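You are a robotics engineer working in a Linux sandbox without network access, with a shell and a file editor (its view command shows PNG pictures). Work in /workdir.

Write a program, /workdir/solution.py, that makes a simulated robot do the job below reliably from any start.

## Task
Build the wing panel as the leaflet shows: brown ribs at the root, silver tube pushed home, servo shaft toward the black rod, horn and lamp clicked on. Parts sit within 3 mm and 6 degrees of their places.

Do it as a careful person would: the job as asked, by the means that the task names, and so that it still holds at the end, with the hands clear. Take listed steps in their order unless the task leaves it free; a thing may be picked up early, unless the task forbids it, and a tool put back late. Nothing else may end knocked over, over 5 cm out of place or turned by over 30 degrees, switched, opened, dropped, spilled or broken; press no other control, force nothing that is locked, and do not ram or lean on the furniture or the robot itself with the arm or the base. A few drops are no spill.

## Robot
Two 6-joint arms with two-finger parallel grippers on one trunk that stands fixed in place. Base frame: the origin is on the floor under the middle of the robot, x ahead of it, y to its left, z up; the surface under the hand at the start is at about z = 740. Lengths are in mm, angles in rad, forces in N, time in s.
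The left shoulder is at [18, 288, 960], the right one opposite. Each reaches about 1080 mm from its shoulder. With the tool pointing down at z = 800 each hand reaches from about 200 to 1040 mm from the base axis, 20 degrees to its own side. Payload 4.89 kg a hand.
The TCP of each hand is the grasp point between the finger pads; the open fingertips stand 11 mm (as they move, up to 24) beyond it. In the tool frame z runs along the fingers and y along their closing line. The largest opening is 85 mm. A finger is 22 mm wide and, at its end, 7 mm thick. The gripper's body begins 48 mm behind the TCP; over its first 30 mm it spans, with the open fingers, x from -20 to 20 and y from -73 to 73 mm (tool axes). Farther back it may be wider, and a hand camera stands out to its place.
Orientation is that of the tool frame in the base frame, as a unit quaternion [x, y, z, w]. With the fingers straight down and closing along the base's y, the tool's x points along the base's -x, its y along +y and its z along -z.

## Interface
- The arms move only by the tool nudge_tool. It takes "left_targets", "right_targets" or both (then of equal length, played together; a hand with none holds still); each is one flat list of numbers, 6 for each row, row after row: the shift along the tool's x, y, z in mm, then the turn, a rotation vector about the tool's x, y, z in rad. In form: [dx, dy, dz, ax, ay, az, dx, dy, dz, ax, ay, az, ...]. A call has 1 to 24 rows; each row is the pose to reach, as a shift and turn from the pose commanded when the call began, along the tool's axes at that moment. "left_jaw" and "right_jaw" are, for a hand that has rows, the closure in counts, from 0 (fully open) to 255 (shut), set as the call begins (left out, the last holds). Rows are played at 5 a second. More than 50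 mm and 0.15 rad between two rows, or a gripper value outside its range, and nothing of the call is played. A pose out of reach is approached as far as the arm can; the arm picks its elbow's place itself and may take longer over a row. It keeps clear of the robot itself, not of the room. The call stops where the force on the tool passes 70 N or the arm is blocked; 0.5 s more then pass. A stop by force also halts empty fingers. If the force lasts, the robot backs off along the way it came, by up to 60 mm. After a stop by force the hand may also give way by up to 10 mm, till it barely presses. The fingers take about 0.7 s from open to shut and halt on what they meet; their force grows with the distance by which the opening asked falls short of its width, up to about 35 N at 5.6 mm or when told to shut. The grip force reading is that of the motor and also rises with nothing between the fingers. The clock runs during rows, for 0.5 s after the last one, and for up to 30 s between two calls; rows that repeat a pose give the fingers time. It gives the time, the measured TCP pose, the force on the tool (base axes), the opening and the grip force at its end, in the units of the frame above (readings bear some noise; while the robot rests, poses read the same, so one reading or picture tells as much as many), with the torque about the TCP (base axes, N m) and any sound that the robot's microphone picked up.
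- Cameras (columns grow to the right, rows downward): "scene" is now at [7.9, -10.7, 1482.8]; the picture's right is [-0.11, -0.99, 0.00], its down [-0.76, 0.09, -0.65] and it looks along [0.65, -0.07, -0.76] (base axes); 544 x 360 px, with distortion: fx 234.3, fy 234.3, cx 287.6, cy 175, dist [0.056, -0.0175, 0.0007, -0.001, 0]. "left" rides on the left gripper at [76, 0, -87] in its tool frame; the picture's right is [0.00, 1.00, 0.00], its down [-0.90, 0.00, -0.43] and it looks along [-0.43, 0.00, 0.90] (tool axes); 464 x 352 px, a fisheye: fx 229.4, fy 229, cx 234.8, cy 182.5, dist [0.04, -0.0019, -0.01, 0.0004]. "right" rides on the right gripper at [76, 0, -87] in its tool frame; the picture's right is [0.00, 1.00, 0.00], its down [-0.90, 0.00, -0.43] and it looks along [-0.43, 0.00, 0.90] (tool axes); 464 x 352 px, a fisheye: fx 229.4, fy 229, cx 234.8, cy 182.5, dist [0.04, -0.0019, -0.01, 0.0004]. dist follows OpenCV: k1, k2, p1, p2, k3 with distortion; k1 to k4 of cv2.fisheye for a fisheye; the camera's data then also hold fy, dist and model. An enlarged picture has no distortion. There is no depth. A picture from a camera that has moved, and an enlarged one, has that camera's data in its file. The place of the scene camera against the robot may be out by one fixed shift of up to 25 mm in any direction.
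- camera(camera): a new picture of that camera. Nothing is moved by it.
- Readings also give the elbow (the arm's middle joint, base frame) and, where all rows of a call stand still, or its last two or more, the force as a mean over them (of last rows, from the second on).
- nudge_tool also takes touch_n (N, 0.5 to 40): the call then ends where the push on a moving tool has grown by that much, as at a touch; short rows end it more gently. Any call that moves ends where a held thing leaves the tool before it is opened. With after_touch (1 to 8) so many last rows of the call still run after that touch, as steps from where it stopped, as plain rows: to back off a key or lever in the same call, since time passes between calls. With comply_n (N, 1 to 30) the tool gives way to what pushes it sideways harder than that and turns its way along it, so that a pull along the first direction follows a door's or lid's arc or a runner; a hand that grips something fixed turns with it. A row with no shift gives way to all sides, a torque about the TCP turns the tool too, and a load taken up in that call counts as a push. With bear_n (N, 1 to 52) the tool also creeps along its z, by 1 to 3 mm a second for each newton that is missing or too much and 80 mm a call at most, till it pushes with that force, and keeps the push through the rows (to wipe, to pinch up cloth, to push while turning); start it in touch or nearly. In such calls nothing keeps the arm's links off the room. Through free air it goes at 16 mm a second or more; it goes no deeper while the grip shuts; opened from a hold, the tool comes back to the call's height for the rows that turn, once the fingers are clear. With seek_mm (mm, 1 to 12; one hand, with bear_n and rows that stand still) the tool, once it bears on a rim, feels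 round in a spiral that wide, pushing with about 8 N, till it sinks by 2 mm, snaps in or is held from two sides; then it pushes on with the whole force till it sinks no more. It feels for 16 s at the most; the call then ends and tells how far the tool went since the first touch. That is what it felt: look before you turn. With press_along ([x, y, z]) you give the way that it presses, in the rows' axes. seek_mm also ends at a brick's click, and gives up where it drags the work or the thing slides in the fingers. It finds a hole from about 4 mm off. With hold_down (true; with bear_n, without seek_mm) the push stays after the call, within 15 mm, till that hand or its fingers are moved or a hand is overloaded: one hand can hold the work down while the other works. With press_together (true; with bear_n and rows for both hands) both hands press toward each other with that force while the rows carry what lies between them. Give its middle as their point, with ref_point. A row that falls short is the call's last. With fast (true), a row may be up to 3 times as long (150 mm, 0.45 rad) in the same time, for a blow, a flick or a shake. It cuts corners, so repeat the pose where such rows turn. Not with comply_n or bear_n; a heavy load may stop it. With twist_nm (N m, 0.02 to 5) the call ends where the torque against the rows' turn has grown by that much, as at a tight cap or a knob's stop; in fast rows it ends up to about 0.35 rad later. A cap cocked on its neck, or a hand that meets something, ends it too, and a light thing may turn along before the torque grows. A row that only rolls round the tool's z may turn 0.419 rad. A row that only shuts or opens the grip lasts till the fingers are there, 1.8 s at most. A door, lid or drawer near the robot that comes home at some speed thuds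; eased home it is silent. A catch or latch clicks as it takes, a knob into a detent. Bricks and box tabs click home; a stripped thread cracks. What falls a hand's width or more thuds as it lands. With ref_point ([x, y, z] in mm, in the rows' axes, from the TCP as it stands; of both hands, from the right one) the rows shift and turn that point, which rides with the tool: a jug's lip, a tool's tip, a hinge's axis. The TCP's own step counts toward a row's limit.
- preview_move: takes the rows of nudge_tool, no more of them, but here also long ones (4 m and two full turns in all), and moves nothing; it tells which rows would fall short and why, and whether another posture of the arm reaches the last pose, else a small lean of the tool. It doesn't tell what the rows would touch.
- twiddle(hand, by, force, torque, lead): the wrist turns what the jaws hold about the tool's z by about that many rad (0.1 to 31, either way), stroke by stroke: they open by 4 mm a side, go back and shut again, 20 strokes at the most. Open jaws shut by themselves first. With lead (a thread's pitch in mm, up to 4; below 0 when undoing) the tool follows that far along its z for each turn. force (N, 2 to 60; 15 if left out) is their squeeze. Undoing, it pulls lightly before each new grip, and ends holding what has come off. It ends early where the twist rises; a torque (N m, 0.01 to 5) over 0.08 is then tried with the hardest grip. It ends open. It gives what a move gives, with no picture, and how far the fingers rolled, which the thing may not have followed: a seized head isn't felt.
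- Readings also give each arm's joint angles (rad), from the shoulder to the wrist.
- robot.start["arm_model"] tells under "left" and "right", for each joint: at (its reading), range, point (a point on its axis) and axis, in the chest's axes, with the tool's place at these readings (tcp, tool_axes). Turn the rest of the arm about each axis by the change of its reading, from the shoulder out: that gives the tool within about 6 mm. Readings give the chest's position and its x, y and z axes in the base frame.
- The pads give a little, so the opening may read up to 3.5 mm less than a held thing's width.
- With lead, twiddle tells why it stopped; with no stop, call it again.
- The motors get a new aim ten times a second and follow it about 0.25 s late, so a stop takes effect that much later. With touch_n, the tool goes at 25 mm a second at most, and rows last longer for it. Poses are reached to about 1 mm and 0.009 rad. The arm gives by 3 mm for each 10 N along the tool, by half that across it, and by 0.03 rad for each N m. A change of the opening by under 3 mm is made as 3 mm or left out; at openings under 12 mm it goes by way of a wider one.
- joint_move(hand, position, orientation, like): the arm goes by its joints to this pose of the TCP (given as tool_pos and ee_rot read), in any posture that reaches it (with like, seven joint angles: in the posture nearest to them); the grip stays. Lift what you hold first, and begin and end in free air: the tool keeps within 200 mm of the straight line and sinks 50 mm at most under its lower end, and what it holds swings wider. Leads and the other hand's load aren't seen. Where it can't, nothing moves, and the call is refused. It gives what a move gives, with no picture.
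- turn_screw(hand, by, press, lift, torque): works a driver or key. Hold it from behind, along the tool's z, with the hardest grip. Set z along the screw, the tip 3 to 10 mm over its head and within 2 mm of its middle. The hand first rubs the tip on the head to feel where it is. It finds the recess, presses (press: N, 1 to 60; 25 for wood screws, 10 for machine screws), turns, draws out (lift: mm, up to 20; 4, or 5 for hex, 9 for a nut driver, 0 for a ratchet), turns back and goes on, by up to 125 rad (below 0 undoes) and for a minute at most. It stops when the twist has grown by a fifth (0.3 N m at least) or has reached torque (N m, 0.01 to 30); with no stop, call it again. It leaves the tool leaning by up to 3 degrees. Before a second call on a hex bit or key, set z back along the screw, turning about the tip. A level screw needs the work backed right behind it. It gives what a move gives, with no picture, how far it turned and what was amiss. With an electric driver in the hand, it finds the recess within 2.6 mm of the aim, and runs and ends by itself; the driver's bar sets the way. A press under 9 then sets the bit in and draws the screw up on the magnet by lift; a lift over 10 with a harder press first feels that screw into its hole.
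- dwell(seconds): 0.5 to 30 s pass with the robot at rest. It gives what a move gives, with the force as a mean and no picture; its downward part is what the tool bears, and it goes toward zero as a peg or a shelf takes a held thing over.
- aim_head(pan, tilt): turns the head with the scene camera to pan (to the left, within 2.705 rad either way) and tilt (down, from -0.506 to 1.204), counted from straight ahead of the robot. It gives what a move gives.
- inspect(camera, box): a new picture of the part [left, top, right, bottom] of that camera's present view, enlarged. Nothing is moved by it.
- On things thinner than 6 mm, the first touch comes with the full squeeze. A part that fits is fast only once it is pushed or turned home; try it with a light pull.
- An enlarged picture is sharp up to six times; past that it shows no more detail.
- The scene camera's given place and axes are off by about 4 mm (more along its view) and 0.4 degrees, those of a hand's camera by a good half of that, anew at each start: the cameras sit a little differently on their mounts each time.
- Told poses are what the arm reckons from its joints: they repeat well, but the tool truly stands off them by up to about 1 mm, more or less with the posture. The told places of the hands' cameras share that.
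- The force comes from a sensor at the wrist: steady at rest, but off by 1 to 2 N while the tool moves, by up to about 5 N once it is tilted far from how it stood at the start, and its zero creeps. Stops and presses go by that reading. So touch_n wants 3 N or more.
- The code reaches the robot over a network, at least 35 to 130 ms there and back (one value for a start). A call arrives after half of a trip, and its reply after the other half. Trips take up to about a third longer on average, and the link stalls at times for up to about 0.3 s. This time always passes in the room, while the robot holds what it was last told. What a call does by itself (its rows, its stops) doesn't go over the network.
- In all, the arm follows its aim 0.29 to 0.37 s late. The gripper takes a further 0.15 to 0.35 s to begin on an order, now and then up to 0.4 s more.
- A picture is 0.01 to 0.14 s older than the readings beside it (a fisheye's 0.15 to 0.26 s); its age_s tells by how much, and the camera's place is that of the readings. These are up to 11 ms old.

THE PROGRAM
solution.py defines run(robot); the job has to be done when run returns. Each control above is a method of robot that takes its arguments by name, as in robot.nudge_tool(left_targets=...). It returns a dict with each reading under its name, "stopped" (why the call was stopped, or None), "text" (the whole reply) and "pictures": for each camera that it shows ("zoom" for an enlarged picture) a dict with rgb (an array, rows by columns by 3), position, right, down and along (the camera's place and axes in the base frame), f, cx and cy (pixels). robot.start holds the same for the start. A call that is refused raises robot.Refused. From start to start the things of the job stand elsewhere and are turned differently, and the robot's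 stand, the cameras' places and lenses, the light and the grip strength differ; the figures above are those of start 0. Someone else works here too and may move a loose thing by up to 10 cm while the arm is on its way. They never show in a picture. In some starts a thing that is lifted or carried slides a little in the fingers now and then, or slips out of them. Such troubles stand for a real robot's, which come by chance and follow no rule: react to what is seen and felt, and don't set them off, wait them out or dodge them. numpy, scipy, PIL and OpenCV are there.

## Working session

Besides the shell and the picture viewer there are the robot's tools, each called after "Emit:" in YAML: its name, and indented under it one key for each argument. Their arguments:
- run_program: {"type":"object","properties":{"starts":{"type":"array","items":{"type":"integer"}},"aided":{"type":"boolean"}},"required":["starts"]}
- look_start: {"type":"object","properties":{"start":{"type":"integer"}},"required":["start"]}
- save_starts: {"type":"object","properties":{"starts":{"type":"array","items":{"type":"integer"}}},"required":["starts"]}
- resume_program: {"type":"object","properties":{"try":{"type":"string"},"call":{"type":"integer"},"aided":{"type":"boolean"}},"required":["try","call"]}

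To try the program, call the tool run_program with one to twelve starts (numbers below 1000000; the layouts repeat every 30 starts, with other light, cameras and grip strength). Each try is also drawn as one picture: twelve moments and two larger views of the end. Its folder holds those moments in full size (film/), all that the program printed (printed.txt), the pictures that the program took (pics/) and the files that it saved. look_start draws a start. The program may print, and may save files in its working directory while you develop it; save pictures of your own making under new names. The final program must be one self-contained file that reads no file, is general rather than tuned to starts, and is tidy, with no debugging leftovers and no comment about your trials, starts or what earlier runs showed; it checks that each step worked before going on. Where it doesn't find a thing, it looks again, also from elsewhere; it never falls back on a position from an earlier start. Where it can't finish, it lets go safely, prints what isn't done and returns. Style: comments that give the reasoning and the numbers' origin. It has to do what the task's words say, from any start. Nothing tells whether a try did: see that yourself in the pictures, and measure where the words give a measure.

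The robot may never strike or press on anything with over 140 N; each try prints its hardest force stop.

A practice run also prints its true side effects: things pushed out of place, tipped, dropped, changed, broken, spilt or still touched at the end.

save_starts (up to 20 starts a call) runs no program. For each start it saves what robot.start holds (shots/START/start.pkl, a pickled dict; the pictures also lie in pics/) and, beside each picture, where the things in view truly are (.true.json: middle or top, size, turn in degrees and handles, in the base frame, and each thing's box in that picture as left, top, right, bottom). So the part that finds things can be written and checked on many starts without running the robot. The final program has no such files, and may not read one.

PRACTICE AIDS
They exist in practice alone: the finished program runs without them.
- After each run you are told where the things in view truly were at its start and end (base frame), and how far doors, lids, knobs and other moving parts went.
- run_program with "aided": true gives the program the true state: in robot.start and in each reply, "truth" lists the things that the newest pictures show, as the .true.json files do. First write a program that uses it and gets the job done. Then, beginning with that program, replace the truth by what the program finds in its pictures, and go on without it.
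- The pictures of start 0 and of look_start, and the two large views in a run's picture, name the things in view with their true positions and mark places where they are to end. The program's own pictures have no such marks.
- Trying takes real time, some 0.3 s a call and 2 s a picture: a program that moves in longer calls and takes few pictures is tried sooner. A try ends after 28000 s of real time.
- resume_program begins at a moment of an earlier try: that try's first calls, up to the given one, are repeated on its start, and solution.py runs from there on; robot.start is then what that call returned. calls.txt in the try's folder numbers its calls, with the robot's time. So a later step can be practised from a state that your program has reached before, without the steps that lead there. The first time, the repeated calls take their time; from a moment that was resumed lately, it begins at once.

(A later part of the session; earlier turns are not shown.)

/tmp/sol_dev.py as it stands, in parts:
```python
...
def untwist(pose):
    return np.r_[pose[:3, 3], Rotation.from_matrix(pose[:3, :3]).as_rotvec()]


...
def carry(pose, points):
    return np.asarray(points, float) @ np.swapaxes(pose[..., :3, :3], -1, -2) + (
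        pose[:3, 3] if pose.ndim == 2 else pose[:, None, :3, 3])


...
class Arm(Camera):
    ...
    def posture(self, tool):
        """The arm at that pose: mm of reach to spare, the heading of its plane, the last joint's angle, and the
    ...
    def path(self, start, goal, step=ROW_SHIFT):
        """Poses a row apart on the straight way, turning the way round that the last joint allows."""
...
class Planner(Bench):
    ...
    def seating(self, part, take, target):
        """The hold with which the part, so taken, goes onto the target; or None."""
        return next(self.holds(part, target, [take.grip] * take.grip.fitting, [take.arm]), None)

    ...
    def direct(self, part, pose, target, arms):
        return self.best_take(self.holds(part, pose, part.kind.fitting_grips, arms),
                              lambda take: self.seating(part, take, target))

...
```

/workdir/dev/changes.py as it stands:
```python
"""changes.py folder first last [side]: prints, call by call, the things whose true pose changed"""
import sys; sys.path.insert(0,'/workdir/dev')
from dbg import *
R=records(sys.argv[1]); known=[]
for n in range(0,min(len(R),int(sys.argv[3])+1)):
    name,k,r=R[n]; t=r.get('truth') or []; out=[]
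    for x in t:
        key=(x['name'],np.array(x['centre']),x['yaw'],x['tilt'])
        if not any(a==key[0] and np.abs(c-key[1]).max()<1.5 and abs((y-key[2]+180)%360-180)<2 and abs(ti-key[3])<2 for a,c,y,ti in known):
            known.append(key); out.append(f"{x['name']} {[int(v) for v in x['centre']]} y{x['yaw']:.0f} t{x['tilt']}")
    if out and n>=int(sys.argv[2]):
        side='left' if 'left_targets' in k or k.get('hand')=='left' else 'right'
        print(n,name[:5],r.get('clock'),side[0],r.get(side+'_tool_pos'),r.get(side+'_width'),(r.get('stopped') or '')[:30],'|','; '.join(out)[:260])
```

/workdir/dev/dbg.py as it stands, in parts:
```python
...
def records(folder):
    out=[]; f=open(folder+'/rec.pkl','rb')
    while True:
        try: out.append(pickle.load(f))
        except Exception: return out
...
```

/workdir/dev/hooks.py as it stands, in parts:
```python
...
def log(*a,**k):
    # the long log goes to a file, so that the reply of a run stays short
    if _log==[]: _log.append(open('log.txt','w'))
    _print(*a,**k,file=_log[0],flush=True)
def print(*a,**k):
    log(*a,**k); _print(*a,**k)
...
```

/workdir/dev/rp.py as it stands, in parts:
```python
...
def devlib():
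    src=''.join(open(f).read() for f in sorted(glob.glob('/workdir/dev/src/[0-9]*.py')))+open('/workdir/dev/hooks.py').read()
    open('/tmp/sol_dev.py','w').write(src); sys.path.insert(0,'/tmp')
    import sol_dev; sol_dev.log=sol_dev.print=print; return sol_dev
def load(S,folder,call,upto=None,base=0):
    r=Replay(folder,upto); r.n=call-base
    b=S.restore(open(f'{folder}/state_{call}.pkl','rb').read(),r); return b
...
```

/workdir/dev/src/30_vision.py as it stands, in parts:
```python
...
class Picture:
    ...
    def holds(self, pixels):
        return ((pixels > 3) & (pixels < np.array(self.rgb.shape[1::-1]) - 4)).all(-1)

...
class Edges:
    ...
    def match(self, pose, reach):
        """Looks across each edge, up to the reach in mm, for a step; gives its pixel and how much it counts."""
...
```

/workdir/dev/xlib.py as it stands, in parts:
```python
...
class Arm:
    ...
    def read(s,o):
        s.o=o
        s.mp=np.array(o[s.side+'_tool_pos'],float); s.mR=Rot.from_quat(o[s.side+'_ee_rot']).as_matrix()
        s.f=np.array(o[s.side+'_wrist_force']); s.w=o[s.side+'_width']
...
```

View /workdir/runs/024_start0/film.png

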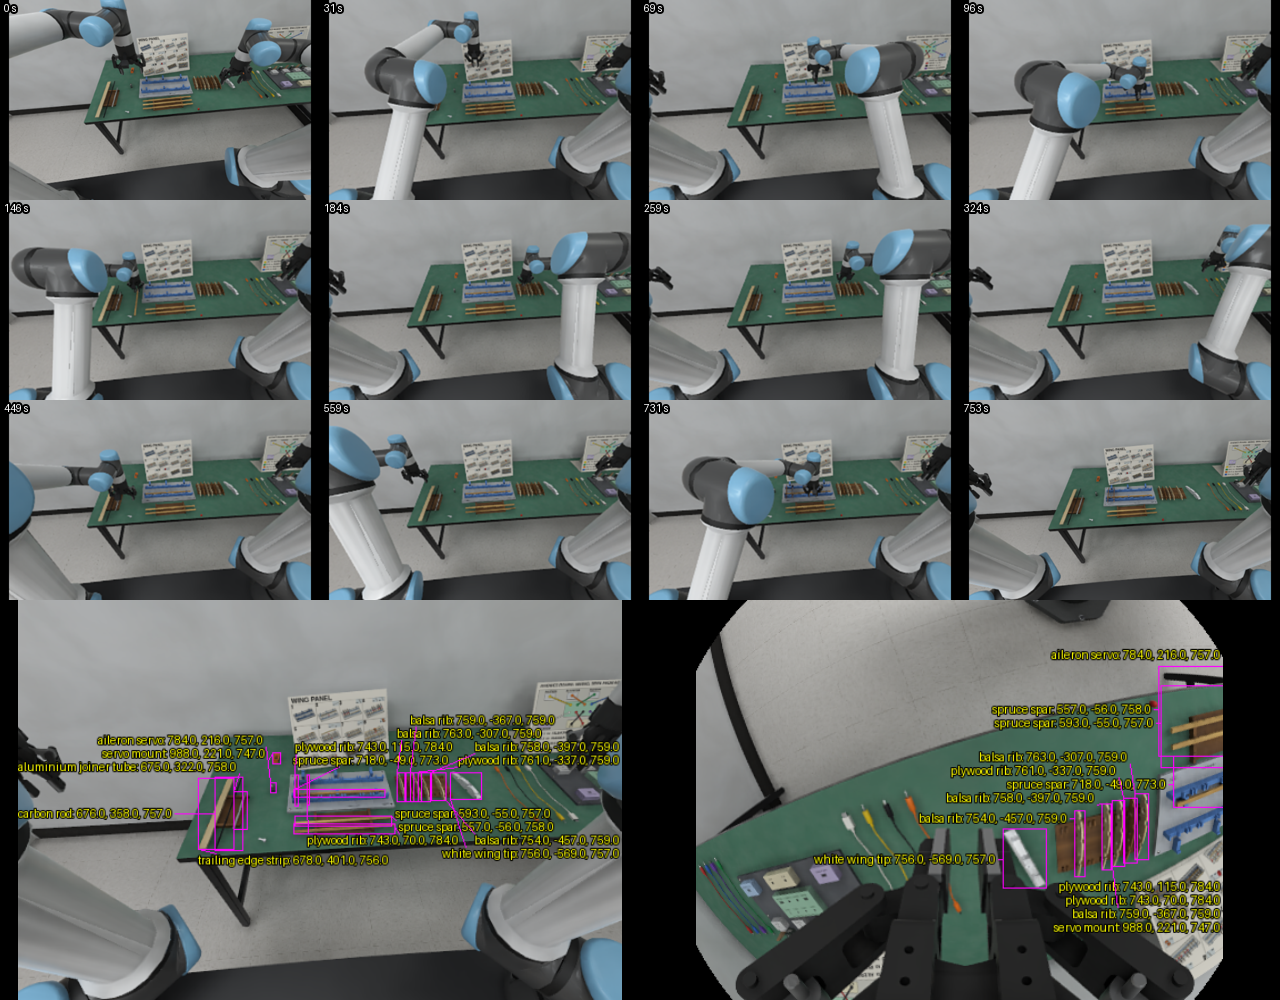

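```bash
cd /workdir && awk '/== rib 3/,0' runs/024_start3/log.txt | grep -v "^     near\|fits\|ways" | cut -c1-150 | head -70; python dev/changes.py runs/024_start3 150 660 | cut -c1-250 | head -40
```

```text
== rib 3 call 166 t 220.6
   sight [-0.58  0.26  0.09  0.02 -0.02  0.05] 0.64
   grasp right [ 0.  0. 19.] dir [ 0.  0. -1.] w 4.0 lean 0.0 roll -0.02 cost 0.0 call 173
   closed 4.0 miss [-0.26  0.04  0.2  -0.19  0.06  0.11] force [-0.4, 0.3, -0.2]
   INJECT
   DROP at [  31.41 -217.1    50.52   -0.24    0.1    -2.18] width 0.0 call 183
rib 3: the brown rib slipped out of the fingers
   spots [(0.7, array([  52., -305.])), (1.5, array([-163., -167.])), (2.6, array([  57., -493.])), (3.6, array([  2., 262.])), (3.8, array([ 16., -20
   discover [  52. -305.   15.] 0.57 (array([  38.89, -300.98,   37.83]), array([ 0.99, -0.08, -0.06]), array([ 0.08,  1.  , -0.  ])) call 202
   sight [ 1.04 -0.23  0.   -0.   -0.08 -0.06] 0.53
   grasp left [-10.  -0.  10.] dir [ 0.34  0.94 -0.  ] w 28.0 lean 0.29 roll 0.45 cost 1.5 call 211
   closed 27.5 miss [-0.06 -0.47  0.09 -0.05  0.19 -0.22] force [-0.7, 0.0, -0.4]
   meeting [ 0.36 -1.15 -0.12 -0.66 -0.71  0.04] 0.48
   grasp right [25.  0. 19.] dir [ 0.  0. -1.] w 4.0 lean 0.79 roll -2.54 cost 1.3 call 229
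   closed 4.0 miss [-0.16  0.22 -0.27  0.02  0.16 -0.22] force [1.9, -1.2, -0.4]
   held [ 0.62  0.32 -0.35  0.03 -0.29 -0.06] 0.54 jig [666.85 216.74 739.35] call 246
   feel [0. 0.] [-0.26  0.2   1.1  -0.1   0.04 -0.18] [-0.4, -0.2, 1.2] stopped in row 12 (right hand): the force on the tool changed by as much as wa
   placed [-0.48  0.33  0.1   0.02  0.01 -0.07] 0.57
== rib 4 call 253 t 347.0
   sight [-0.99  0.5   0.09  0.02 -0.02  0.08] 0.84
   grasp right [ 0.  0. 19.] dir [ 0.  0. -1.] w 4.0 lean 0.0 roll -0.28 cost 0.0 call 260
   closed 4.0 miss [-0.07  0.04 -0.01 -0.2  -0.06  0.14] force [0.0, -0.1, 0.4]
   held [ 0.01  0.48  0.19 -0.03  0.12 -0.05] 0.63 jig [666.88 216.78 739.2 ] call 272
   feel [-1.  0.] [-0.75  0.05 -0.14  0.08 -0.01 -0.07] [-0.2, -0.1, 1.1] stopped in row 12 (right hand): the force on the tool changed by as much as 
   placed [-0.61  0.09  0.11  0.    0.07  0.02] 0.7
== rib 5 call 279 t 378.7
   sight [-0.48  0.43  0.1   0.02 -0.02  0.05] 0.86
   grasp right [ 0.  0. 19.] dir [ 0.  0. -1.] w 4.0 lean 0.0 roll -0.2 cost 0.0 call 286
   closed 4.0 miss [-0.19 -0.23 -0.01 -0.19  0.05 -0.  ] force [0.0, 0.1, 0.2]
   INJECT
   DROP at [  25.   -179.81   52.23   -0.01    0.1     0.23] width 0.0 call 296
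rib 5: the balsa rib slipped out of the fingers
   spots [(0.3, array([  42., -196.])), (1.6, array([ 233., -126.])), (2.9, array([ 311., -302.])), (3.0, array([ 323., -410.]))]
   discover [  42. -196.   15.] 0.67 (array([  27.05, -194.2 ,   38.2 ]), array([ 1.  , -0.05, -0.06]), array([0.06, 0.99, 0.14])) call 315
   sight [-0.39 -0.18 -0.48 -0.01 -0.01  0.02] 0.73
   grasp left [12. -0. 10.] dir [-0.34  0.94 -0.  ] w 26.4 lean 0.44 roll 0.34 cost 2.7 call 322
   closed 26.4 miss [-0.24 -0.05 -0.35 -0.04 -0.29  0.05] force [-0.1, 0.1, 1.3]
   meeting [ 0.59  0.04 -0.16 -1.57 -0.33  0.29] 0.58
   grasp right [-30.   0.  19.] dir [ 0.  0. -1.] w 4.0 lean 0.81 roll 2.79 cost 1.8 call 341
   closed 4.0 miss [-0.31  0.55  0.11  0.03  0.02  0.03] force [1.4, 0.9, -1.3]
   held [-0.38  0.31 -0.04  0.09 -0.03 -0.04] 0.63 jig [666.95 216.73 739.2 ] call 359
   feel [0. 1.] [ 0.23  0.2   1.16  0.2  -0.12 -0.05] [-0.2, -0.2, -0.1] stopped in row 11 (right hand): the force on the tool changed by as much as w
   placed [0.43 0.44 0.07 0.06 0.04 0.01] 0.65
== rib 6 call 366 t 502.5
   sight [-1.    0.12  0.1   0.02 -0.02  0.01] 0.86
   grasp right [ 0.  0. 19.] dir [ 0.  0. -1.] w 4.0 lean 0.0 roll -0.15 cost 0.0 call 373
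   closed 4.0 miss [-0.36 -0.16 -0.05  0.03  0.04  0.21] force [-0.3, 0.0, -0.3]
   held [ 0.14  0.27  0.19 -0.11  0.12 -0.02] 0.61 jig [666.86 216.61 739.82] call 383
   feel [0. 0.] [-0.14  0.31 -0.54 -0.    0.12 -0.27] [-0.5, 0.2, 0.8] stopped in row 12 (right hand): the force on the tool changed by as much as was
   placed [-0.11  0.2   0.04  0.    0.04 -0.15] 0.68
== rib 7 call 390 t 531.5
   sight [-0.8   0.42  0.12  0.02 -0.03  0.08] 0.84
   grasp right [ 0.  0. 19.] dir [ 0.  0. -1.] w 4.0 lean 0.0 roll -0.06 cost 0.0 call 397
   closed 4.0 miss [-0.32 -0.04 -0.04  0.01 -0.18  0.02] force [-0.2, 0.2, -0.2]
   held [ 0.13  0.36  0.12 -0.05  0.07 -0.08] 0.69 jig [666.93 216.89 739.48] call 407
   feel [ 0. -1.] [-0.05 -0.32 -0.17 -0.18 -0.05 -0.2 ] [-0.2, 0.3, 0.8] stopped in row 12 (right hand): the force on the tool changed by as much as w
   placed [-0.17 -0.33  0.05 -0.04  0.05 -0.1 ] 0.72
== wing tip call 414 t 560.3
   sight [  4.24   3.59   0.13   0.2    0.17 176.79] 0.55
   grasp right [ 0.  0. 17.] dir [ 0.  0. -1.] w 22.0 lean 0.0 roll 2.28 cost 0.2 call 422
   closed 22.1 miss [ 0.26 -0.08  0.07 -0.04  0.2   0.23] force [0.0, 0.2, 0.2]
   held [-0.44  0.47  0.24 -0.13  0.24  0.16] 0.47 jig [666.82 216.75 739.72] call 432
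   feel [1. 0.] [ 0.85 -0.19  1.75 -0.14  0.08  0.04] [-0.1, -0.5, 1.6] stopped in row 12 (right hand): the force on the tool changed by as much as wa
   placed [ 0.69  0.3   4.24 -8.03  1.72 -0.08] 0.54
   sight [-0.4  -0.23 -0.11 -0.12 -0.04 -0.12] 0.65
   grasp right [ 0.  0. 17.] dir [ 0.  0. -1.] w 22.0 lean 0.15 roll -0.31 cost 0.6 call 446
   closed 22.1 miss [-0.18  0.04 -0.27 -0.13 -0.02  0.02] force [-0.4, -0.3, 0.0]
   held [ 0.21  0.41  0.16 -0.27  0.21  0.1 ] 0.48 jig [667.07 216.72 739.82] call 455
   feel [-1.  0.] [-0.31  0.04  4.92 -0.16  0.27 -0.13] [-0.5, 0.3, 0.4] stopped in row 9 (right hand): the force on the tool changed by as much as wa
   held [-0.44  0.03 -0.11 -0.14  0.01 -0.02] 0.47 jig [666.95 216.76 739.53] call 461
153 nudge 205.3 r [729.7, -322.7, 802.9] 4.0  | plywood rib [729, -324, 784] y-99 t0
154 nudge 206.7 r [729.5, -322.4, 817.9] 4.0  | plywood rib [729, -324, 799] y-99 t0
156 nudge 211.0 r [691.9, 171.7, 825.5] 4.0  | plywood rib [692, 171, 807] y-90 t0
157 nudge 212.1 r [692.1, 171.8, 819.7] 4.0  | plywood rib [692, 171, 801] y-90 t0
160 nudge 214.0 r [692.3, 170.6, 815.7] 4.0  | plywood rib [693, 170, 797] y-90 t0
161 nudge 216.9 r [692.7, 171.7, 803.1] 4.0 stopped in row 12 (right hand) | plywood rib [693, 171, 784] y-90 t0
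177 nudge 236.3 r [719.9, -381.5, 802.2] 4.0  | plywood rib [720, -382, 784] y-99 t0
178 nudge 237.5 r [720.3, -381.5, 817.6] 4.0  | plywood rib [720, -382, 799] y-99 t0
180 nudge 240.3 r [706.2, -127.1, 820.8] 4.0  | plywood rib [706, -128, 802] y-95 t0
181 nudge 241.7 r [699.1, 0.0, 822.9] 16.0  | plywood rib [707, -86, 778] y0 t90
213 nudge 285.7 l [692.9, -85.2, 793.2] 27.5  | plywood rib [707, -86, 778] y4 t90
215 nudge 287.7 l [692.7, -85.2, 818.1] 27.5  | plywood rib [707, -86, 803] y4 t90
216 nudge 289.2 l [692.9, -85.0, 833.6] 27.5  | plywood rib [707, -86, 818] y4 t90
218 nudge 295.2 l [512.2, 4.9, 844.5] 27.5  | plywood rib [510, -12, 832] y148 t54
219 nudge 296.9 l [479.1, 21.0, 845.9] 27.5  | plywood rib [475, 5, 833] y139 t45
241 nudge 334.6 r [604.4, 114.0, 827.6] 4.0  | plywood rib [581, 119, 808] y-102 t4
242 nudge 335.9 r [617.0, 126.4, 826.5] 4.0  | plywood rib [593, 126, 806] y-90 t1
243 nudge 337.4 r [716.9, 125.9, 825.7] 4.0  | plywood rib [693, 125, 805] y-90 t1
244 nudge 338.5 r [717.5, 126.9, 820.1] 4.0  | plywood rib [694, 126, 799] y-90 t1
247 nudge 340.4 r [716.7, 126.6, 815.9] 4.0  | plywood rib [693, 126, 795] y-90 t0
248 nudge 343.3 r [716.6, 126.6, 804.7] 4.0 stopped in row 12 (right hand) | plywood rib [692, 126, 784] y-90 t0
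264 nudge 361.8 r [748.2, -203.6, 802.4] 4.0  | balsa rib [748, -205, 784] y-99 t0
265 nudge 363.0 r [748.2, -203.7, 818.3] 4.0  | balsa rib [748, -205, 800] y-99 t0
267 nudge 365.4 r [617.9, -203.7, 819.2] 4.0  | balsa rib [618, -205, 800] y-99 t0
268 nudge 367.7 r [617.3, 81.4, 826.2] 4.0  | balsa rib [618, 81, 807] y-90 t0
269 nudge 369.0 r [692.0, 81.1, 826.0] 4.0  | balsa rib [693, 80, 807] y-90 t0
270 nudge 370.1 r [692.7, 81.3, 819.9] 4.0  | balsa rib [693, 80, 801] y-90 t0
273 nudge 371.9 r [692.9, 81.4, 815.2] 4.0  | balsa rib [693, 81, 796] y-90 t0
274 nudge 375.0 r [691.5, 81.2, 802.6] 4.0 stopped in row 12 (right hand) | balsa rib [692, 80, 784] y-90 t0
290 nudge 393.4 r [738.6, -263.4, 802.4] 4.0  | balsa rib [739, -264, 784] y-99 t0
291 nudge 394.5 r [738.4, -263.5, 818.1] 4.0  | balsa rib [738, -264, 800] y-99 t0
293 nudge 397.3 r [698.8, -5.7, 823.9] 4.0  | balsa rib [699, -7, 805] y-91 t0
294 nudge 398.4 r [692.3, 36.7, 824.9] 16.0  | balsa rib [695, 21, 777] y-20 t89
295 nudge 399.9 r [692.4, 36.8, 825.1] 0.0  | balsa rib [695, 21, 778] y-67 t82
324 nudge 435.6 l [713.8, 16.2, 792.2] 26.4  | balsa rib [695, 20, 778] y-60 t84
326 nudge 437.6 l [714.0, 16.2, 817.2] 26.4  | balsa rib [695, 20, 803] y-61 t84
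327 nudge 439.3 l [714.0, 16.3, 849.8] 26.4  | balsa rib [695, 20, 835] y-60 t84
329 nudge 445.3 l [518.5, 15.7, 849.4] 26.4  | balsa rib [525, 13, 827] y73 t75
330 nudge 447.8 l [447.3, 14.7, 848.9] 26.4  | balsa rib [461, 1, 835] y74 t47
331 nudge 448.9 l [447.5, 14.7, 846.2] 26.4  | balsa rib [461, 2, 832] y74 t47
```

```bash
cd /workdir && awk '/== wing tip/,0' runs/024_start3/log.txt | grep -v "^     near\|fits" | cut -c1-130 | head -64;  python dev/changes.py runs/024_start3 414 660 | cut -c1-220 | head -34
```

```text
== wing tip call 414 t 560.3
     ways [0.41, 0.55]
   sight [  4.24   3.59   0.13   0.2    0.17 176.79] 0.55
   grasp right [ 0.  0. 17.] dir [ 0.  0. -1.] w 22.0 lean 0.0 roll 2.28 cost 0.2 call 422
   closed 22.1 miss [ 0.26 -0.08  0.07 -0.04  0.2   0.23] force [0.0, 0.2, 0.2]
   held [-0.44  0.47  0.24 -0.13  0.24  0.16] 0.47 jig [666.82 216.75 739.72] call 432
   feel [1. 0.] [ 0.85 -0.19  1.75 -0.14  0.08  0.04] [-0.1, -0.5, 1.6] stopped in row 12 (right hand): the force on the tool chan
   placed [ 0.69  0.3   4.24 -8.03  1.72 -0.08] 0.54
     ways [0.65, 0.29]
   sight [-0.4  -0.23 -0.11 -0.12 -0.04 -0.12] 0.65
   grasp right [ 0.  0. 17.] dir [ 0.  0. -1.] w 22.0 lean 0.15 roll -0.31 cost 0.6 call 446
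   closed 22.1 miss [-0.18  0.04 -0.27 -0.13 -0.02  0.02] force [-0.4, -0.3, 0.0]
   held [ 0.21  0.41  0.16 -0.27  0.21  0.1 ] 0.48 jig [667.07 216.72 739.82] call 455
   feel [-1.  0.] [-0.31  0.04  4.92 -0.16  0.27 -0.13] [-0.5, 0.3, 0.4] stopped in row 9 (right hand): the force on the tool chan
   held [-0.44  0.03 -0.11 -0.14  0.01 -0.02] 0.47 jig [666.95 216.76 739.53] call 461
   feel [0. 0.] [ 0.03 -0.28  1.31  0.04  0.17 -0.03] [-0.8, 0.0, 2.4] stopped in row 12 (right hand): the force on the tool chang
   placed [ 0.14  1.23  4.05 -5.37  1.66  0.17] 0.44
     ways [0.6, 0.28]
   sight [-0.27 -0.49  0.1  -0.08  0.03 -0.57] 0.6
   grasp right [ 0.  0. 17.] dir [ 0.  0. -1.] w 22.0 lean 0.1 roll -0.29 cost 0.4 call 475
   closed 22.1 miss [-0.11  0.38 -0.16 -0.18  0.31 -0.3 ] force [-0.6, -0.1, -0.4]
   held [-0.04  0.46  0.28 -0.27  0.31  0.02] 0.46 jig [666.83 216.66 739.74] call 484
   feel [0. 0.] [ 0.37 -0.17  0.64 -0.17 -0.07 -0.11] [-0.2, -0.1, 2.0] stopped in row 12 (right hand): the force on the tool chan
   placed [ 0.2   0.28  4.28 -7.56  1.69  0.12] 0.52
     ways [0.65, 0.29]
   sight [-0.01 -0.26  0.02 -0.13 -0.02 -0.15] 0.65
   grasp right [ 0.  0. 17.] dir [ 0.  0. -1.] w 22.0 lean 0.14 roll -0.3 cost 0.6 call 498
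   closed 22.4 miss [ 0.42 -0.4   0.15 -0.12  0.11  0.1 ] force [0.1, -0.8, 0.6]
   held [-0.11  0.87  0.02 -0.38  0.14 -0.06] 0.46 jig [666.91 216.8  739.65] call 507
   feel [0. 0.] [ 0.01  0.31  1.49 -0.28  0.18 -0.08] [-0.7, 0.2, 2.0] stopped in row 11 (right hand): the force on the tool chang
   placed [-0.14  0.53  4.98 -7.77  2.34 -0.14] 0.52
     ways [0.65, 0.29]
   sight [-0.12 -0.13 -0.01 -0.13  0.03 -0.17] 0.65
   grasp right [ 0.  0. 17.] dir [ 0.  0. -1.] w 22.0 lean 0.14 roll -0.31 cost 0.6 call 521
   closed 22.1 miss [ 0.27 -0.53 -0.3  -0.32  0.1  -0.15] force [-0.4, -0.8, -0.2]
   held [-0.11  0.4  -0.06 -0.01  0.04 -0.17] 0.47 jig [666.95 216.73 739.59] call 530
   feel [0. 0.] [ 0.06 -0.51  0.9  -0.13  0.22 -0.16] [-0.6, -0.1, 1.4] stopped in row 11 (right hand): the force on the tool chan
   placed [ 0.21  0.58  4.83 -7.35  2.33 -0.12] 0.51
     ways [0.65, 0.29]
   sight [ 0.15 -0.27  0.06 -0.14  0.04 -0.13] 0.65
   grasp right [ 0.  0. 17.] dir [ 0.  0. -1.] w 22.0 lean 0.14 roll -0.3 cost 0.6 call 544
   closed 22.1 miss [-0.16  0.31 -0.02 -0.15  0.19 -0.23] force [-0.1, 0.0, 0.4]
   held [-0.09  0.62 -0.04 -0.34  0.02 -0.07] 0.49 jig [666.88 216.79 739.64] call 553
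   feel [0. 0.] [ 0.06 -0.07  0.96  0.22  0.21  0.05] [-0.2, -0.1, 0.6] stopped in row 11 (right hand): the force on the tool chan
   placed [ 0.12  0.42  4.91 -7.81  2.27 -0.04] 0.53
     ways [0.64, 0.29]
   sight [-0.29 -0.08 -0.05 -0.13  0.   -0.15] 0.64
   grasp right [ 0.  0. 17.] dir [ 0.  0. -1.] w 22.0 lean 0.14 roll -0.3 cost 0.6 call 567
   closed 22.1 miss [-0.17 -0.15  0.21 -0.02  0.07 -0.16] force [-0.1, -0.5, 0.4]
   held [ 0.22  0.46 -0.11 -0.22 -0.01 -0.01] 0.47 jig [667.11 216.84 739.71] call 576
   feel [0. 0.] [-0.05 -0.53  0.55 -0.12  0.07 -0.01] [-0.5, -0.2, 1.3] stopped in row 11 (right hand): the force on the tool chan
   placed [-0.13  0.35  4.13 -7.89  1.73 -0.02] 0.52
     ways [0.65, 0.28]
   sight [-0.67 -0.3  -0.13 -0.13 -0.02 -0.17] 0.65
   grasp right [ 0.  0. 17.] dir [ 0.  0. -1.] w 22.0 lean 0.14 roll -0.3 cost 0.6 call 590
   closed 22.1 miss [-0.4  -0.07  0.14  0.01  0.07 -0.14] force [-0.2, -0.6, 0.6]
   held [ 0.11  0.4   0.   -0.33  0.08 -0.07] 0.48 jig [666.78 216.83 739.75] call 599
   feel [0. 0.] [-0.07 -0.14  0.55  0.23  0.05  0.04] [-0.4, 0.2, 1.0] stopped in row 11 (right hand): the force on the tool chang
   placed [ 0.29  0.34  4.78 -8.07  2.38 -0.16] 0.54
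     ways [0.64, 0.29]
   sight [-0.14 -0.05  0.03 -0.13 -0.03 -0.09] 0.64
   grasp right [ 0.  0. 17.] dir [ 0.  0. -1.] w 22.0 lean 0.15 roll -0.31 cost 0.6 call 613
   closed 22.1 miss [-0.13  0.17  0.21 -0.27 -0.01 -0.21] force [-0.1, -0.6, 0.2]
   held [ 0.07  0.46 -0.05 -0.3   0.01 -0.15] 0.48 jig [667.01 216.81 739.66] call 622
426 nudge 580.1 r [555.5, -313.5, 795.5] 22.1  | white wing tip [555, -314, 782] y37 t0
427 nudge 581.2 r [555.5, -313.4, 818.2] 22.1  | white wing tip [556, -314, 805] y37 t0
429 nudge 586.6 r [691.8, -120.5, 822.6] 22.1  | white wing tip [692, -122, 809] y-90 t0
430 nudge 587.7 r [692.1, -120.8, 817.3] 22.1  | white wing tip [692, -122, 804] y-90 t0
433 nudge 589.5 r [692.0, -120.5, 813.0] 22.1  | white wing tip [692, -122, 799] y-90 t0
434 nudge 592.5 r [693.5, -121.0, 802.4] 22.1 stopped in row 12 (right hand) | spruce spar [664, 46, 798] y-88 t10; plywood rib [687, 165, 824] y-88 t15; plywood rib [686, 209, 832] y-88 t15; plywood rib [688, 121, 817] 
435 nudge 594.5 r [693.4, -121.2, 800.7] 32.0  | spruce spar [662, 48, 779] y-87 t3; plywood rib [681, 170, 794] y-87 t3; plywood rib [680, 214, 794] y-89 t8; plywood rib [684, 141, 786] y-28 t88; balsa rib [685, 70, 784
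450 nudge 610.2 r [694.7, -116.7, 829.9] 22.1  | white wing tip [694, -119, 816] y-90 t9
457 nudge 617.8 r [692.5, -120.8, 806.1] 22.1 stopped in row 9 (right hand): | spruce spar [666, 49, 778] y-89 t2; plywood rib [690, 169, 791] y-89 t7; plywood rib [689, 214, 792] y-89 t8; plywood rib [690, 141, 785] y-3
458 nudge 618.9 r [692.4, -120.9, 817.5] 22.1  | spruce spar [666, 49, 778] y-89 t13; plywood rib [690, 170, 788] y-90 t3; plywood rib [689, 215, 788] y-90 t3; plywood rib [691, 141, 783] y-5 t90; balsa rib [691, 69, 783
462 nudge 621.9 r [693.5, -120.7, 813.4] 22.1  | white wing tip [694, -122, 799] y-90 t0
463 nudge 624.8 r [693.1, -121.3, 802.3] 22.1 stopped in row 12 (right hand) | spruce spar [664, 45, 802] y-89 t11; plywood rib [688, 163, 832] y-89 t16; plywood rib [687, 207, 841] y-89 t16; plywood rib [711, 139, 767] 
464 nudge 626.4 r [693.0, -121.3, 800.9] 32.0  | plywood rib [689, 147, 785] y155 t92; plywood rib [685, 214, 796] y-89 t4; plywood rib [711, 139, 767] y-169 t106; balsa rib [690, 34, 787] y-90 t5
477 nudge 639.9 r [694.2, -117.6, 805.2] 22.1  | white wing tip [694, -120, 791] y-90 t7
479 nudge 641.9 r [694.1, -117.7, 830.5] 22.1  | plywood rib [689, 148, 783] y179 t90; plywood rib [685, 215, 793] y-90 t6; white wing tip [694, -120, 816] y-90 t6
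486 nudge 649.7 r [693.0, -121.1, 801.5] 22.1 stopped in row 12 (right hand) | spruce spar [664, 45, 805] y-89 t12; plywood rib [735, 123, 778] y0 t79; plywood rib [687, 206, 846] y-89 t18; plywood rib [710, 139, 767] y-
487 nudge 651.2 r [693.0, -121.1, 801.5] 32.0  | plywood rib [686, 218, 794] y-84 t2; balsa rib [693, -35, 789] y-89 t7
502 nudge 667.0 r [693.7, -116.4, 830.0] 22.4  | spruce spar [665, 49, 778] y-89 t7; plywood rib [686, 219, 792] y-85 t2
509 nudge 674.9 r [692.5, -120.9, 802.2] 22.1 stopped in row 11 (right hand) | spruce spar [668, 46, 802] y-90 t11; plywood rib [696, 209, 839] y-91 t19; balsa rib [748, 59, 779] y140 t115; balsa rib [696, 32, 804] y-89 
510 nudge 676.4 r [692.4, -121.0, 801.8] 32.0  | plywood rib [689, 246, 764] y95 t174; balsa rib [693, 35, 784] y-90 t3
512 nudge 678.6 r [692.6, -121.0, 851.3] 32.0  | plywood rib [688, 246, 765] y95 t176
528 nudge 695.5 r [692.9, -120.0, 817.0] 22.1  | white wing tip [693, -121, 802] y-90 t0
532 nudge 700.1 r [692.7, -121.2, 802.1] 22.1 stopped in row 11 (right hand) | spruce spar [671, 45, 805] y-91 t12; balsa rib [696, -38, 794] y-87 t10; balsa rib [698, 31, 805] y-90 t22
533 nudge 701.6 r [692.7, -121.2, 802.0] 32.0  | balsa rib [693, 34, 784] y-90 t5
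555 nudge 725.0 r [693.0, -121.3, 801.9] 22.1 stopped in row 11 (right hand) | balsa rib [748, 59, 780] y138 t118; balsa rib [696, -37, 795] y-89 t11
578 nudge 750.3 r [692.8, -121.3, 801.4] 22.1 stopped in row 11 (right hand) | spruce spar [672, 45, 808] y-91 t13; balsa rib [699, 30, 807] y-90 t23
579 nudge 751.8 r [692.8, -121.3, 801.4] 32.0  | spruce spar [670, 49, 778] y-91 t2; balsa rib [748, 60, 779] y136 t115; balsa rib [695, -35, 786] y-90 t3; balsa rib [696, 35, 787] y-90 t4
594 nudge 767.7 r [693.7, -116.5, 829.6] 22.1  | spruce spar [670, 49, 778] y-91 t7
596 nudge 769.9 r [694.0, -120.1, 823.5] 22.1  | white wing tip [694, -121, 809] y-90 t1
601 nudge 775.7 r [692.8, -121.1, 801.4] 22.1 stopped in row 11 (right hand) | balsa rib [749, 58, 780] y137 t120; balsa rib [695, -76, 788] y-90 t7
638 nudge 816.8 r [694.1, -116.4, 804.4] 22.1  | spruce spar [670, 49, 780] y-91 t3
```

```bash
cd /workdir && cat > dev/track.py <<'E'
"""track.py folder name first last: the true poses of things of that name, whenever they change"""
import sys; sys.path.insert(0,'/workdir/dev')
from dbg import *
R=records(sys.argv[1]); old=set()
for n in range(0,min(len(R),int(sys.argv[4])+1)):
    t=[(tuple(int(v) for v in x['centre']),int(x['yaw']),x['tilt']) for x in (R[n][2].get('truth') or []) if sys.argv[2] in x['name']]
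    new=[x for x in t if x not in old]
    if t: old=set(t)|({o for o in old} if not new else set())
    if new and n>=int(sys.argv[3]): print(n,*new,end=' | ')
print()
E
python dev/track.py runs/024_start3 spar 40 434; awk '/== lower spar/,/== rib 1/' runs/024_start3/log.txt | cut -c1-150 | tail -14; grep -o "== lower spar.*" runs/024_start3/log.txt;  for s in 0 6 10; do python dev/track.py runs/024_start$s spar 40 300; done
```

```text
55 ((562, 50, 782), -90, 0) | 56 ((562, 50, 799), -90, 0) | 58 ((677, -435, 797), 180, 0) | 59 ((677, -434, 769), 180, 0) | 60 ((678, -434, 744), 180, 0) | 61 ((678, -434, 743), 180, 0) | 97 ((678, -434, 768), 180, 0) | 98 ((677, -434, 812), 180, 0) | 100 ((667, 52, 812), -90, 0) | 101 ((667, 52, 808), -90, 0) | 102 ((667, 52, 802), -90, 0) | 105 ((668, 51, 788), -90, 0) | 108 ((668, 49, 788), -90, 0) | 111 ((668, 49, 784), -90, 0) | 112 ((668, 49, 773), -90, 0) | 434 ((664, 46, 798), -88, 10) | 
     lengthwise 2.75 0.6
   held [ 2.56  0.23 -0.27 -0.02 -0.07  0.06] 0.62 jig [666.6  216.52 739.51] call 107
     near 0.53 [ 0.12  0.34  0.26  0.   -0.   -0.  ] far 0.53 [ 0.12  0.34  0.26  0.   -0.   -0.  ]
     near 0.51 [ 0.02  0.01  0.05 -0.   -0.   -0.  ] far 0.51 [-0.03  0.    0.06 -0.   -0.    0.  ]
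     near 0.6 [-0.4  -0.33  0.4  -0.01  0.09 -0.02] far 0.61 [-0.43 -0.24  0.64 -0.01 -0.04  0.07]
     lengthwise 0.5 1.3
   held [ 0.1  -0.33  0.4  -0.01  0.09 -0.02] 0.6 jig [666.72 216.86 739.78] call 110
   feel [0. 0.] [ 0.23  0.05  0.11 -0.04  0.1  -0.02] [-0.3, 0.4, 0.6] stopped in row 11 (right hand): the force on the tool changed by as much as was
     near 0.55 [-0.23  0.13 -0.31  0.    0.    0.01] far 0.55 [-0.23  0.14 -0.34  0.    0.    0.01]
     near 0.57 [-0.1   0.03 -0.09 -0.   -0.    0.01] far 0.58 [-0.13  0.02 -0.02 -0.   -0.    0.01]
     near 0.6 [-0.34  0.36  0.1  -0.01  0.05  0.01] far 0.61 [-0.49  0.5   0.33  0.15  0.08 -0.02]
     lengthwise -2.0 6.5
   placed [-2.34  0.36  0.1  -0.01  0.05  0.01] 0.6
== rib 1 call 117 t 157.8
== lower spar call 40 t 64.8
53 ((546, -56, 757), -89, 0) ((580, -56, 757), -89, 0) ((615, -55, 757), -89, 0) | 55 ((615, -55, 782), -89, 0) | 56 ((615, -55, 798), -89, 0) | 58 ((700, 186, 798), 0, 0) | 59 ((699, 186, 769), 0, 0) | 60 ((700, 186, 744), 0, 0) | 61 ((700, 186, 743), 0, 0) | 95 ((700, 186, 768), 0, 0) | 96 ((700, 186, 813), 0, 0) | 98 ((718, -48, 813), -90, 0) | 99 ((718, -48, 808), -90, 0) | 100 ((718, -48, 803), -90, 0) | 102 ((718, -48, 802), -90, 0) | 103 ((718, -49, 787), -90, 0) | 106 ((718, -49, 783), -90, 0) | 107 ((718, -49, 773), -90, 0) | 
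59 ((495, 117, 782), -89, 0) | 60 ((495, 117, 798), -89, 0) | 62 ((568, 101, 809), -90, 0) | 63 ((619, 101, 808), -90, 0) | 64 ((619, 101, 802), -90, 0) | 67 ((617, 101, 787), -90, 0) | 70 ((618, 101, 783), -90, 0) | 71 ((618, 101, 773), -90, 0) | 
53 ((503, 17, 757), -91, 0) | 55 ((435, 19, 757), -91, 0) ((469, 18, 757), -91, 0) ((503, 17, 782), -91, 0) | 56 ((503, 17, 798), -91, 0) | 58 ((567, 51, 808), -90, 0) | 59 ((617, 52, 808), -90, 0) | 60 ((617, 52, 802), -90, 0) | 63 ((618, 52, 787), -90, 0) | 66 ((618, 51, 783), -90, 0) | 67 ((618, 51, 773), -90, 0) | 
```

```bash
cd /workdir && cat > /tmp/t2.py <<'E'
import sys; sys.path.insert(0,'/workdir/dev')
from rp import *
S=devlib()
for st in (3,0):
    b=load(S,f'runs/024_start{st}',40); seat=b.seats[0]
    loose=[t for t in b.things if t.kind is seat.kind]; loose.sort(key=lambda t:S.norm((t.pose-seat.target)[:3,3])); p=loose[0]
    print(S.untwist(p.pose)*S.DEG)
    for h in list(b.holds(p,p.pose,p.kind.fitting_grips,b.arms))[:6]:
        s=b.seating(p,h,seat.target)
        print(h.arm.name,round(h.cost,1),S.carry(h.grip.tool,h.grip.contact[:3,3]),round(h.arm.posture(h.tool).roll,2),s and round(s.cost,1))
    print('direct',b.direct(p,p.pose,seat.target,[b.left]) is not None,b.direct(p,p.pose,seat.target,[b.right]) is not None)
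E
python /tmp/t2.py; awk '/== lower spar/,/== rib 1/' runs/024_start3/log.txt | cut -c1-150 | head -8 | cut -c1-150
```

```text
[-106.39 -164.94   13.97   -0.     -0.02  -90.  ]
left 0.1 [6.5 0.  3. ] -1.14 None
left 0.1 [6.5 0.  3. ] -1.16 None
left 0.2 [6.5 0.  3. ] 1.98 None
left 0.2 [6.5 0.  3. ] 2.0 None
left 0.4 [51.5  0.   3. ] -1.08 None
left 0.4 [51.5  0.   3. ] -1.23 None
direct True True
- [0. 0. 0.]; - [ 223. -258.   11.]; - [  67. -510.   -9.]; balsa rib [  81. -421.   -9.]; brown rib [  76. -451.   -9.]; balsa rib [  72. -480.   -9.
     ways [0.8, 0.8]
   sight [ 0.44 -0.07  0.02 -0.    0.05  0.07] 0.74
   grasp right [51.5  0.   3. ] dir [ 0.  0. -1.] w 10.0 lean 0.0 roll 0.95 cost 0.9 call 51
   closed 9.9 miss [ 0.34 -0.49  0.64  0.07 -0.    0.06] force [0.1, 0.4, 0.7]
   lay down [  10.   -650.      1.64    0.      0.      0.  ] call 55
     near 0.58 [-0.12  0.02  0.16 -0.   -0.    0.  ] far 0.58 [-0.14  0.02  0.19 -0.   -0.    0.  ]
   spots [(0.4, array([ -29., -643.]))]Traceback (most recent call last):
  File "/tmp/t2.py", line 5, in <module>
    b=load(S,f'runs/024_start{st}',40); seat=b.seats[0]
  File "/workdir/dev/rp.py", line 10, in load
    b=S.restore(open(f'{folder}/state_{call}.pkl','rb').read(),r); return b
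                ~~~~^^^^^^^^^^^^^^^^^^^^^^^^^^^^^^^^^^^
FileNotFoundError: [Errno 2] No such file or directory: 'runs/024_start0/state_40.pkl'
```

```bash
cd /workdir && python - <<'E'
import glob,re,collections
out=collections.defaultdict(list)
for d in sorted(glob.glob('runs/02[2-4]_*')):
    try: L=open(d+'/log.txt').read().splitlines()
    except: continue
    seat=''
    for i,l in enumerate(L):
        if l.startswith('=='): seat=l[3:l.index(' call')]
        m=re.match(r'\s+lengthwise (\S+) (\S+)',l)
        if m and abs(float(m.group(1)))>=1: out[seat].append(f"{d[5:8]}s{d.split('start')[1]}{L[i+1].split()[0][0]}:{m.group(1)}/{m.group(2)}")
for k,v in out.items(): print(k,*v)
E
```

```text
 023s12h:1.5/6.7 024s3h:2.75/0.6 024s3p:-2.0/6.5
rear top spar 023s12h:2.0/4.2
black rod 023s12h:2.25/1.4 023s17h:1.0/1.0 024s10h:-1.25/1.2 024s6h:14.5/2.4 024s6h:1.0/0.5
silver tube 023s12h:-1.0/0.4 023s9h:-1.0/0.4
```

```bash
cd /workdir && awk '/== black rod/,0' runs/024_start6/log.txt | grep -v "^     near\|fits\|ways\|lengthwise" | cut -c1-125 | awk 'NR<=52' | sed 's/array//g'
```

```text
== black rod call 430 t 535.3
   sight [ 1.27 -0.06 -0.01  0.   -0.    0.41] 0.39
   grasp left [ 6.5 -0.   3. ] dir [ 0.  0. -1.] w 6.0 lean 0.0 roll -0.47 cost 0.1 call 441
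   closed 5.4 miss [-0.05  0.1  -0.11  0.1   0.18 -0.18] force [-0.3, -0.7, -0.2]
   INJECT
   DROP at [  6.05 112.56 102.14  -0.1    0.05 147.33] width 0.0 call 451
black rod: the black rod slipped out of the fingers
   spots [(0.7, ([-15., 166.])), (4.4, ([ 121., -165.])), (8.1, ([ 103., -899.]))]
   discover [-15. 166.  15.] 0.5 (([ 14.2 , 159.34,  14.71]), ([ 0.96, -0.28,  0.06]), ([-0.06,  0.02,  1.  ])
   sight [15.47  0.03 -1.01  0.01 -0.02  0.14] 0.47
   grasp left [51.5  0.   3. ] dir [ 0.  0. -1.] w 6.0 lean 0.06 roll -0.58 cost 0.6 call 484
   closed 5.4 miss [-0.03 -0.37  0.08 -0.05  0.24 -0.01] force [-0.3, -0.9, -0.2]
   held [14.87 -0.21  0.18 -0.   -0.11  0.  ] 0.55 jig [618.71 264.84 739.76] call 495
   held [ 0.52 -0.37  0.22 -0.   -0.05  0.04] 0.59 jig [618.94 264.71 739.89] call 498
   feel [0. 0.] [-0.46  0.51 10.13  0.01  0.02  0.14] [-1.4, -0.5, 1.1] stopped in row 4 (left hand): the force on the tool c
   held [-0.65  0.56 -0.15 -0.01 -0.12 -0.02] 0.63 jig [618.66 264.82 739.61] call 504
   held [ 0.45  0.08  0.01 -0.   -0.03 -0.04] 0.63 jig [618.53 264.81 739.69] call 507
   feel [0. 0.] [ 0.41 -0.04 10.09  0.   -0.13  0.11] [-0.4, -0.1, 0.2] stopped in row 3 (left hand): the force on the tool c
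   feel [1. 0.] [ 0.11 -0.05 10.29  0.   -0.13  0.11] [-1.1, 0.0, 1.9] stopped in row 3 (left hand): the force on the tool ch
   feel [-1.  0.] [-0.26  1.12  9.44 -0.08 -0.22  0.11] [-0.4, -0.2, 1.7] stopped in row 3 (left hand): the force on the tool
   feel [0. 1.] [ 0.31  0.75  9.79  0.   -0.13  0.11] [-1.0, -0.4, 0.9] stopped in row 3 (left hand): the force on the tool c
   feel [ 0. -1.] [-0.39  0.65  9.99  0.   -0.13  0.11] [-1.2, 0.3, 0.5] stopped in row 3 (left hand): the force on the tool 
   feel [2. 0.] [-0.25 -0.77 10.49  0.33  0.03  0.02] [-3.2, -0.1, 2.2] stopped in row 3 (left hand): the force on the tool c
   feel [-2.  0.] [-0.4   2.47  9.29  0.16 -0.13  0.02] [-0.8, 0.2, 0.9] stopped in row 3 (left hand): the force on the tool 
   held [-0.07  0.44 -0.11 -0.   -0.19 -0.2 ] 0.65 jig [618.51 264.72 739.81] call 525
   held [ 0.24 -0.16  0.06 -0.   -0.04 -0.1 ] 0.6 jig [618.77 264.67 739.83] call 528
   feel [0. 0.] [ 0.45  0.43 10.41 -0.17  0.12 -0.29] [-0.4, -0.4, 0.0] stopped in row 3 (left hand): the force on the tool c
   feel [1. 0.] [ 0.32 -0.02 10.41 -0.01 -0.04  0.04] [-1.2, 0.3, 1.3] stopped in row 3 (left hand): the force on the tool ch
   feel [-1.  0.] [ 0.08  1.15  9.66 -0.09  0.04  0.04] [-0.3, -0.5, 1.2] stopped in row 4 (left hand): the force on the tool
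   feel [0. 1.] [ 0.51  0.98  9.91 -0.01 -0.04  0.04] [-1.0, -1.1, 0.8] stopped in row 3 (left hand): the force on the tool c
   feel [ 0. -1.] [-0.18  0.38 10.21 -0.01 -0.04  0.04] [-1.0, 0.3, 1.6] stopped in row 4 (left hand): the force on the tool 
   feel [2. 0.] [-0.01 -0.73 10.56  0.07  0.04 -0.04] [-3.3, -0.6, 2.4] stopped in row 3 (left hand): the force on the tool c
   feel [-2.  0.] [ 0.31  1.98  9.41 -0.01 -0.04  0.04] [-0.4, -0.4, 0.7] stopped in row 3 (left hand): the force on the tool
black rod: the black rod does not go home
   lay down [-110.    160.      3.2    -0.     -0.    -90.01] call 544
   spots [(0.4, ([-117.,  145.])), (5.2, ([ 122., -169.])), (8.6, ([ 100., -899.]))]
   discover [-117.  145.   15.] 0.58 (([-109.54,  158.88,    3.09]), ([ 0.,  1., -0.]), ([0., 0., 1.])) call 5
   sight [ 1.93  0.37 -0.02  0.   -0.    0.31] 0.41
   grasp left [ 6.5 -0.   3. ] dir [ 0.  0. -1.] w 6.0 lean 0.0 roll 1.27 cost 3.0 call 585
   closed 5.4 miss [ 0.   -0.09 -0.24 -0.26 -0.2  -0.  ] force [-0.5, -0.7, 0.8]
   held [ 1.59  0.33 -0.19 -0.   -0.06 -0.22] 0.62 jig [618.89 264.66 739.77] call 597
   held [-0.29  0.   -0.04 -0.    0.07 -0.04] 0.62 jig [618.83 264.91 739.71] call 600
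   feel [0. 0.] [ 0.02  0.56 -1.5   0.17  0.07 -0.06] [-2.3, -0.1, 3.2] None
   placed [-0.5   0.02  0.   -0.    0.06  0.06] 0.6
== silver tube call 607 t 727.7
   sight [-1.12  0.82  0.01  0.    0.02 -1.04] 0.45
   grasp left [85.  0.  4.] dir [-0.72  0.   -0.7 ] w 8.0 lean 0.8 roll -0.21 cost 3.8 call 615
   closed 7.5 miss [ 0.35  0.01  0.07  0.11 -0.05  0.07] force [-0.6, -0.6, -1.1]
   held [-0.15 -0.19 -0.27  0.   -0.18 -0.03] 0.59 jig [617.59 265.79 739.25] call 630
   held [ 0.26  0.14  0.16 -0.    0.05 -0.04] 0.58 jig [617.58 265.73 739.25] call 634
   feel [-1.  0.] [-0.06  0.84 -0.71 -0.22 -0.12 -0.13] [-3.1, 0.5, -2.0] None
   placed [-0.26  0.53  0.02 -0.    0.08  0.15] 0.55
```

```bash
cd /workdir && python dev/track.py runs/024_start6 rod 449 500 | cut -c1-600; python dev/track.py runs/024_start6 "aileron" 700 1361| cut -c1-700; awk '/== servo call/,0' runs/024_start6/log.txt | grep -v "^     near\|fits\|ways\|lengthwise" | sed 's/array//g; s/  */ /g' | cut -c1-150 | awk '!/discover/ || NR<12' | head -40
```

```text
449 ((632, 425, 755), -15, 153) | 450 ((632, 424, 755), -16, 135) | 486 ((632, 423, 755), -16, 135) | 488 ((632, 423, 779), -16, 135) | 489 ((631, 423, 833), -16, 135) | 491 ((571, 117, 830), -90, 135) | 492 ((571, 117, 824), -90, 135) | 493 ((571, 117, 817), -90, 135) | 494 ((571, 117, 818), -90, 135) | 496 ((571, 102, 803), -90, 135) | 499 ((571, 101, 800), -90, 135) | 500 ((571, 101, 799), -90, 135) | 
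727 ((585, 361, 782), 81, 0) | 728 ((585, 361, 822), 81, 0) | 730 ((570, 361, 822), 81, 0) | 731 ((571, 77, 827), 7, 0) | 732 ((428, 35, 757), -66, 83) | 765 ((428, 35, 756), -68, 84) | 828 ((428, 35, 756), -71, 84) | 829 ((381, 40, 755), -76, 90) | 830 ((380, 41, 755), -73, 85) | 
== servo call 716 t 897.5
 sight [ 0.14 1.13 -0.01 -0.03 0.03 1.73] 0.53
 grasp left [-3. 0. 25.] dir [ 0. 0. -1.] w 13.3 lean 0.0 roll 1.28 cost 0.1 call 723
 closed 13.6 miss [-0.26 0.03 -0.09 -0.06 -0.11 -0. ] force [0.0, -0.6, 0.6]
 INJECT
 DROP at [ -47.33 -216.14 70.81 -0.1 0.01 -0.06] width 0.0 call 734
servo: the servo slipped out of the fingers
 spots [(1.2, ([-187., -230.])), (1.5, ([ 3., -215.])), (1.7, ([ 118., -180.])), (1.9, ([ 63., -180.])), (2.2, ([-31., -78.])), (2.5, ([ 4., -270.]))]
 discover [-187. -230. 15.] 0.49 (([-189.85, -230.9 , 17.37]), ([ 0.38, -0.84, 0.39]), ([-0.93, -0.36, 0.12])) call 756
 sight [ 0.55 -0.3 -0.04 -0.14 -0.33 -0.05] 0.55
 drag left [-187.03 -230.01 51.85] [-6.07 13.72 0. ] call 760
 dragged [-5.75 13.9 -4.91] [0.0, -0.5, 0.4] None
 spots [(0.4, ([-188., -230.])), (2.5, ([ 3., -215.])), (2.6, ([-32., -78.])), (2.7, ([ 118., -182.])), (2.8, ([ 63., -183.])), (3.3, ([ -33., -308.])
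 sight [ 5.55 -0.57 8.25 2.63 16.68 -0.6 ] 0.22
 sight [-0.96 0.35 0.18 -0.06 -0.07 -0.12] 0.27
 sight [-0.45 0.05 0.16 -0.45 -0.84 -0.84] 0.31
 drag left [-184.56 -231.31 55.05] [-49.61 6.24 0. ] call 824
 dragged [-49.66 5.32 -4.6 ] [0.2, -1.0, 4.5] None
 spots [(1.1, ([-228., -226.])), (2.8, ([ 3., -215.])), (2.9, ([-32., -79.])), (3.0, ([ 118., -183.])), (3.1, ([ 63., -181.])), (3.2, ([ -33., -305.])
 sight [ 0.1 0.65 11. 0.37 15.19 -0.9 ] 0.14
 sight [ 3.88 -2.59 3.1 -3.92 -16.73 -9.02] 0.19
 sight [ -2.83 -7.63 -4.83 -3.56 7.87 -10.35] 0.18
servo: the servo was not found
 spots [(1.7, ([ 119., -181.])), (1.9, ([ 3., -215.])), (2.0, ([ 64., -181.])), (2.2, ([ 215., -158.])), (2.3, ([ 215., -410.])), (2.4, ([ -33., -307.
 sight [-12.69 1.41 4.91 -1.22 -4.71 -1.8 ] 0.23
 sight [-7.9 -3.63 -5.11 -9.37 28.03 -5.46] 0.27
 sight [ 0.64 1.33 1.11 5.35 -7.77 6.24] 0.17
 sight [ 3.29 -2.49 2.5 0.7 -2.62 -3.53] 0.25
servo: the servo was not found
 spots [(1.7, ([ 118., -179.])), (1.9, ([ 3., -215.])), (2.0, ([ 63., -182.])), (2.3, ([ 215., -409.])), (2.4, ([ -32., -307.])), (2.4, ([ 4., -271.])
 sight [-14.06 1.24 4.15 0.32 2.12 0.46] 0.37
servo: the fingers cannot get at the servo
 sight [-1.98 0.14 0.76 -0.18 -1.19 -0.26] 0.37
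servo: the fingers cannot get at the servo
 sight [-0.84 0.13 0.03 0.39 2.56 0.56] 0.39
servo: the fingers cannot get at the servo
 sight [ 0.45 -0.07 0.03 -0.33 -2.15 -0.47] 0.38
servo: the fingers cannot get at the servo
 sight [ 0.27 0. -0.19 0.18 1.17 0.25] 0.38
servo: the fingers cannot get at the servo
```

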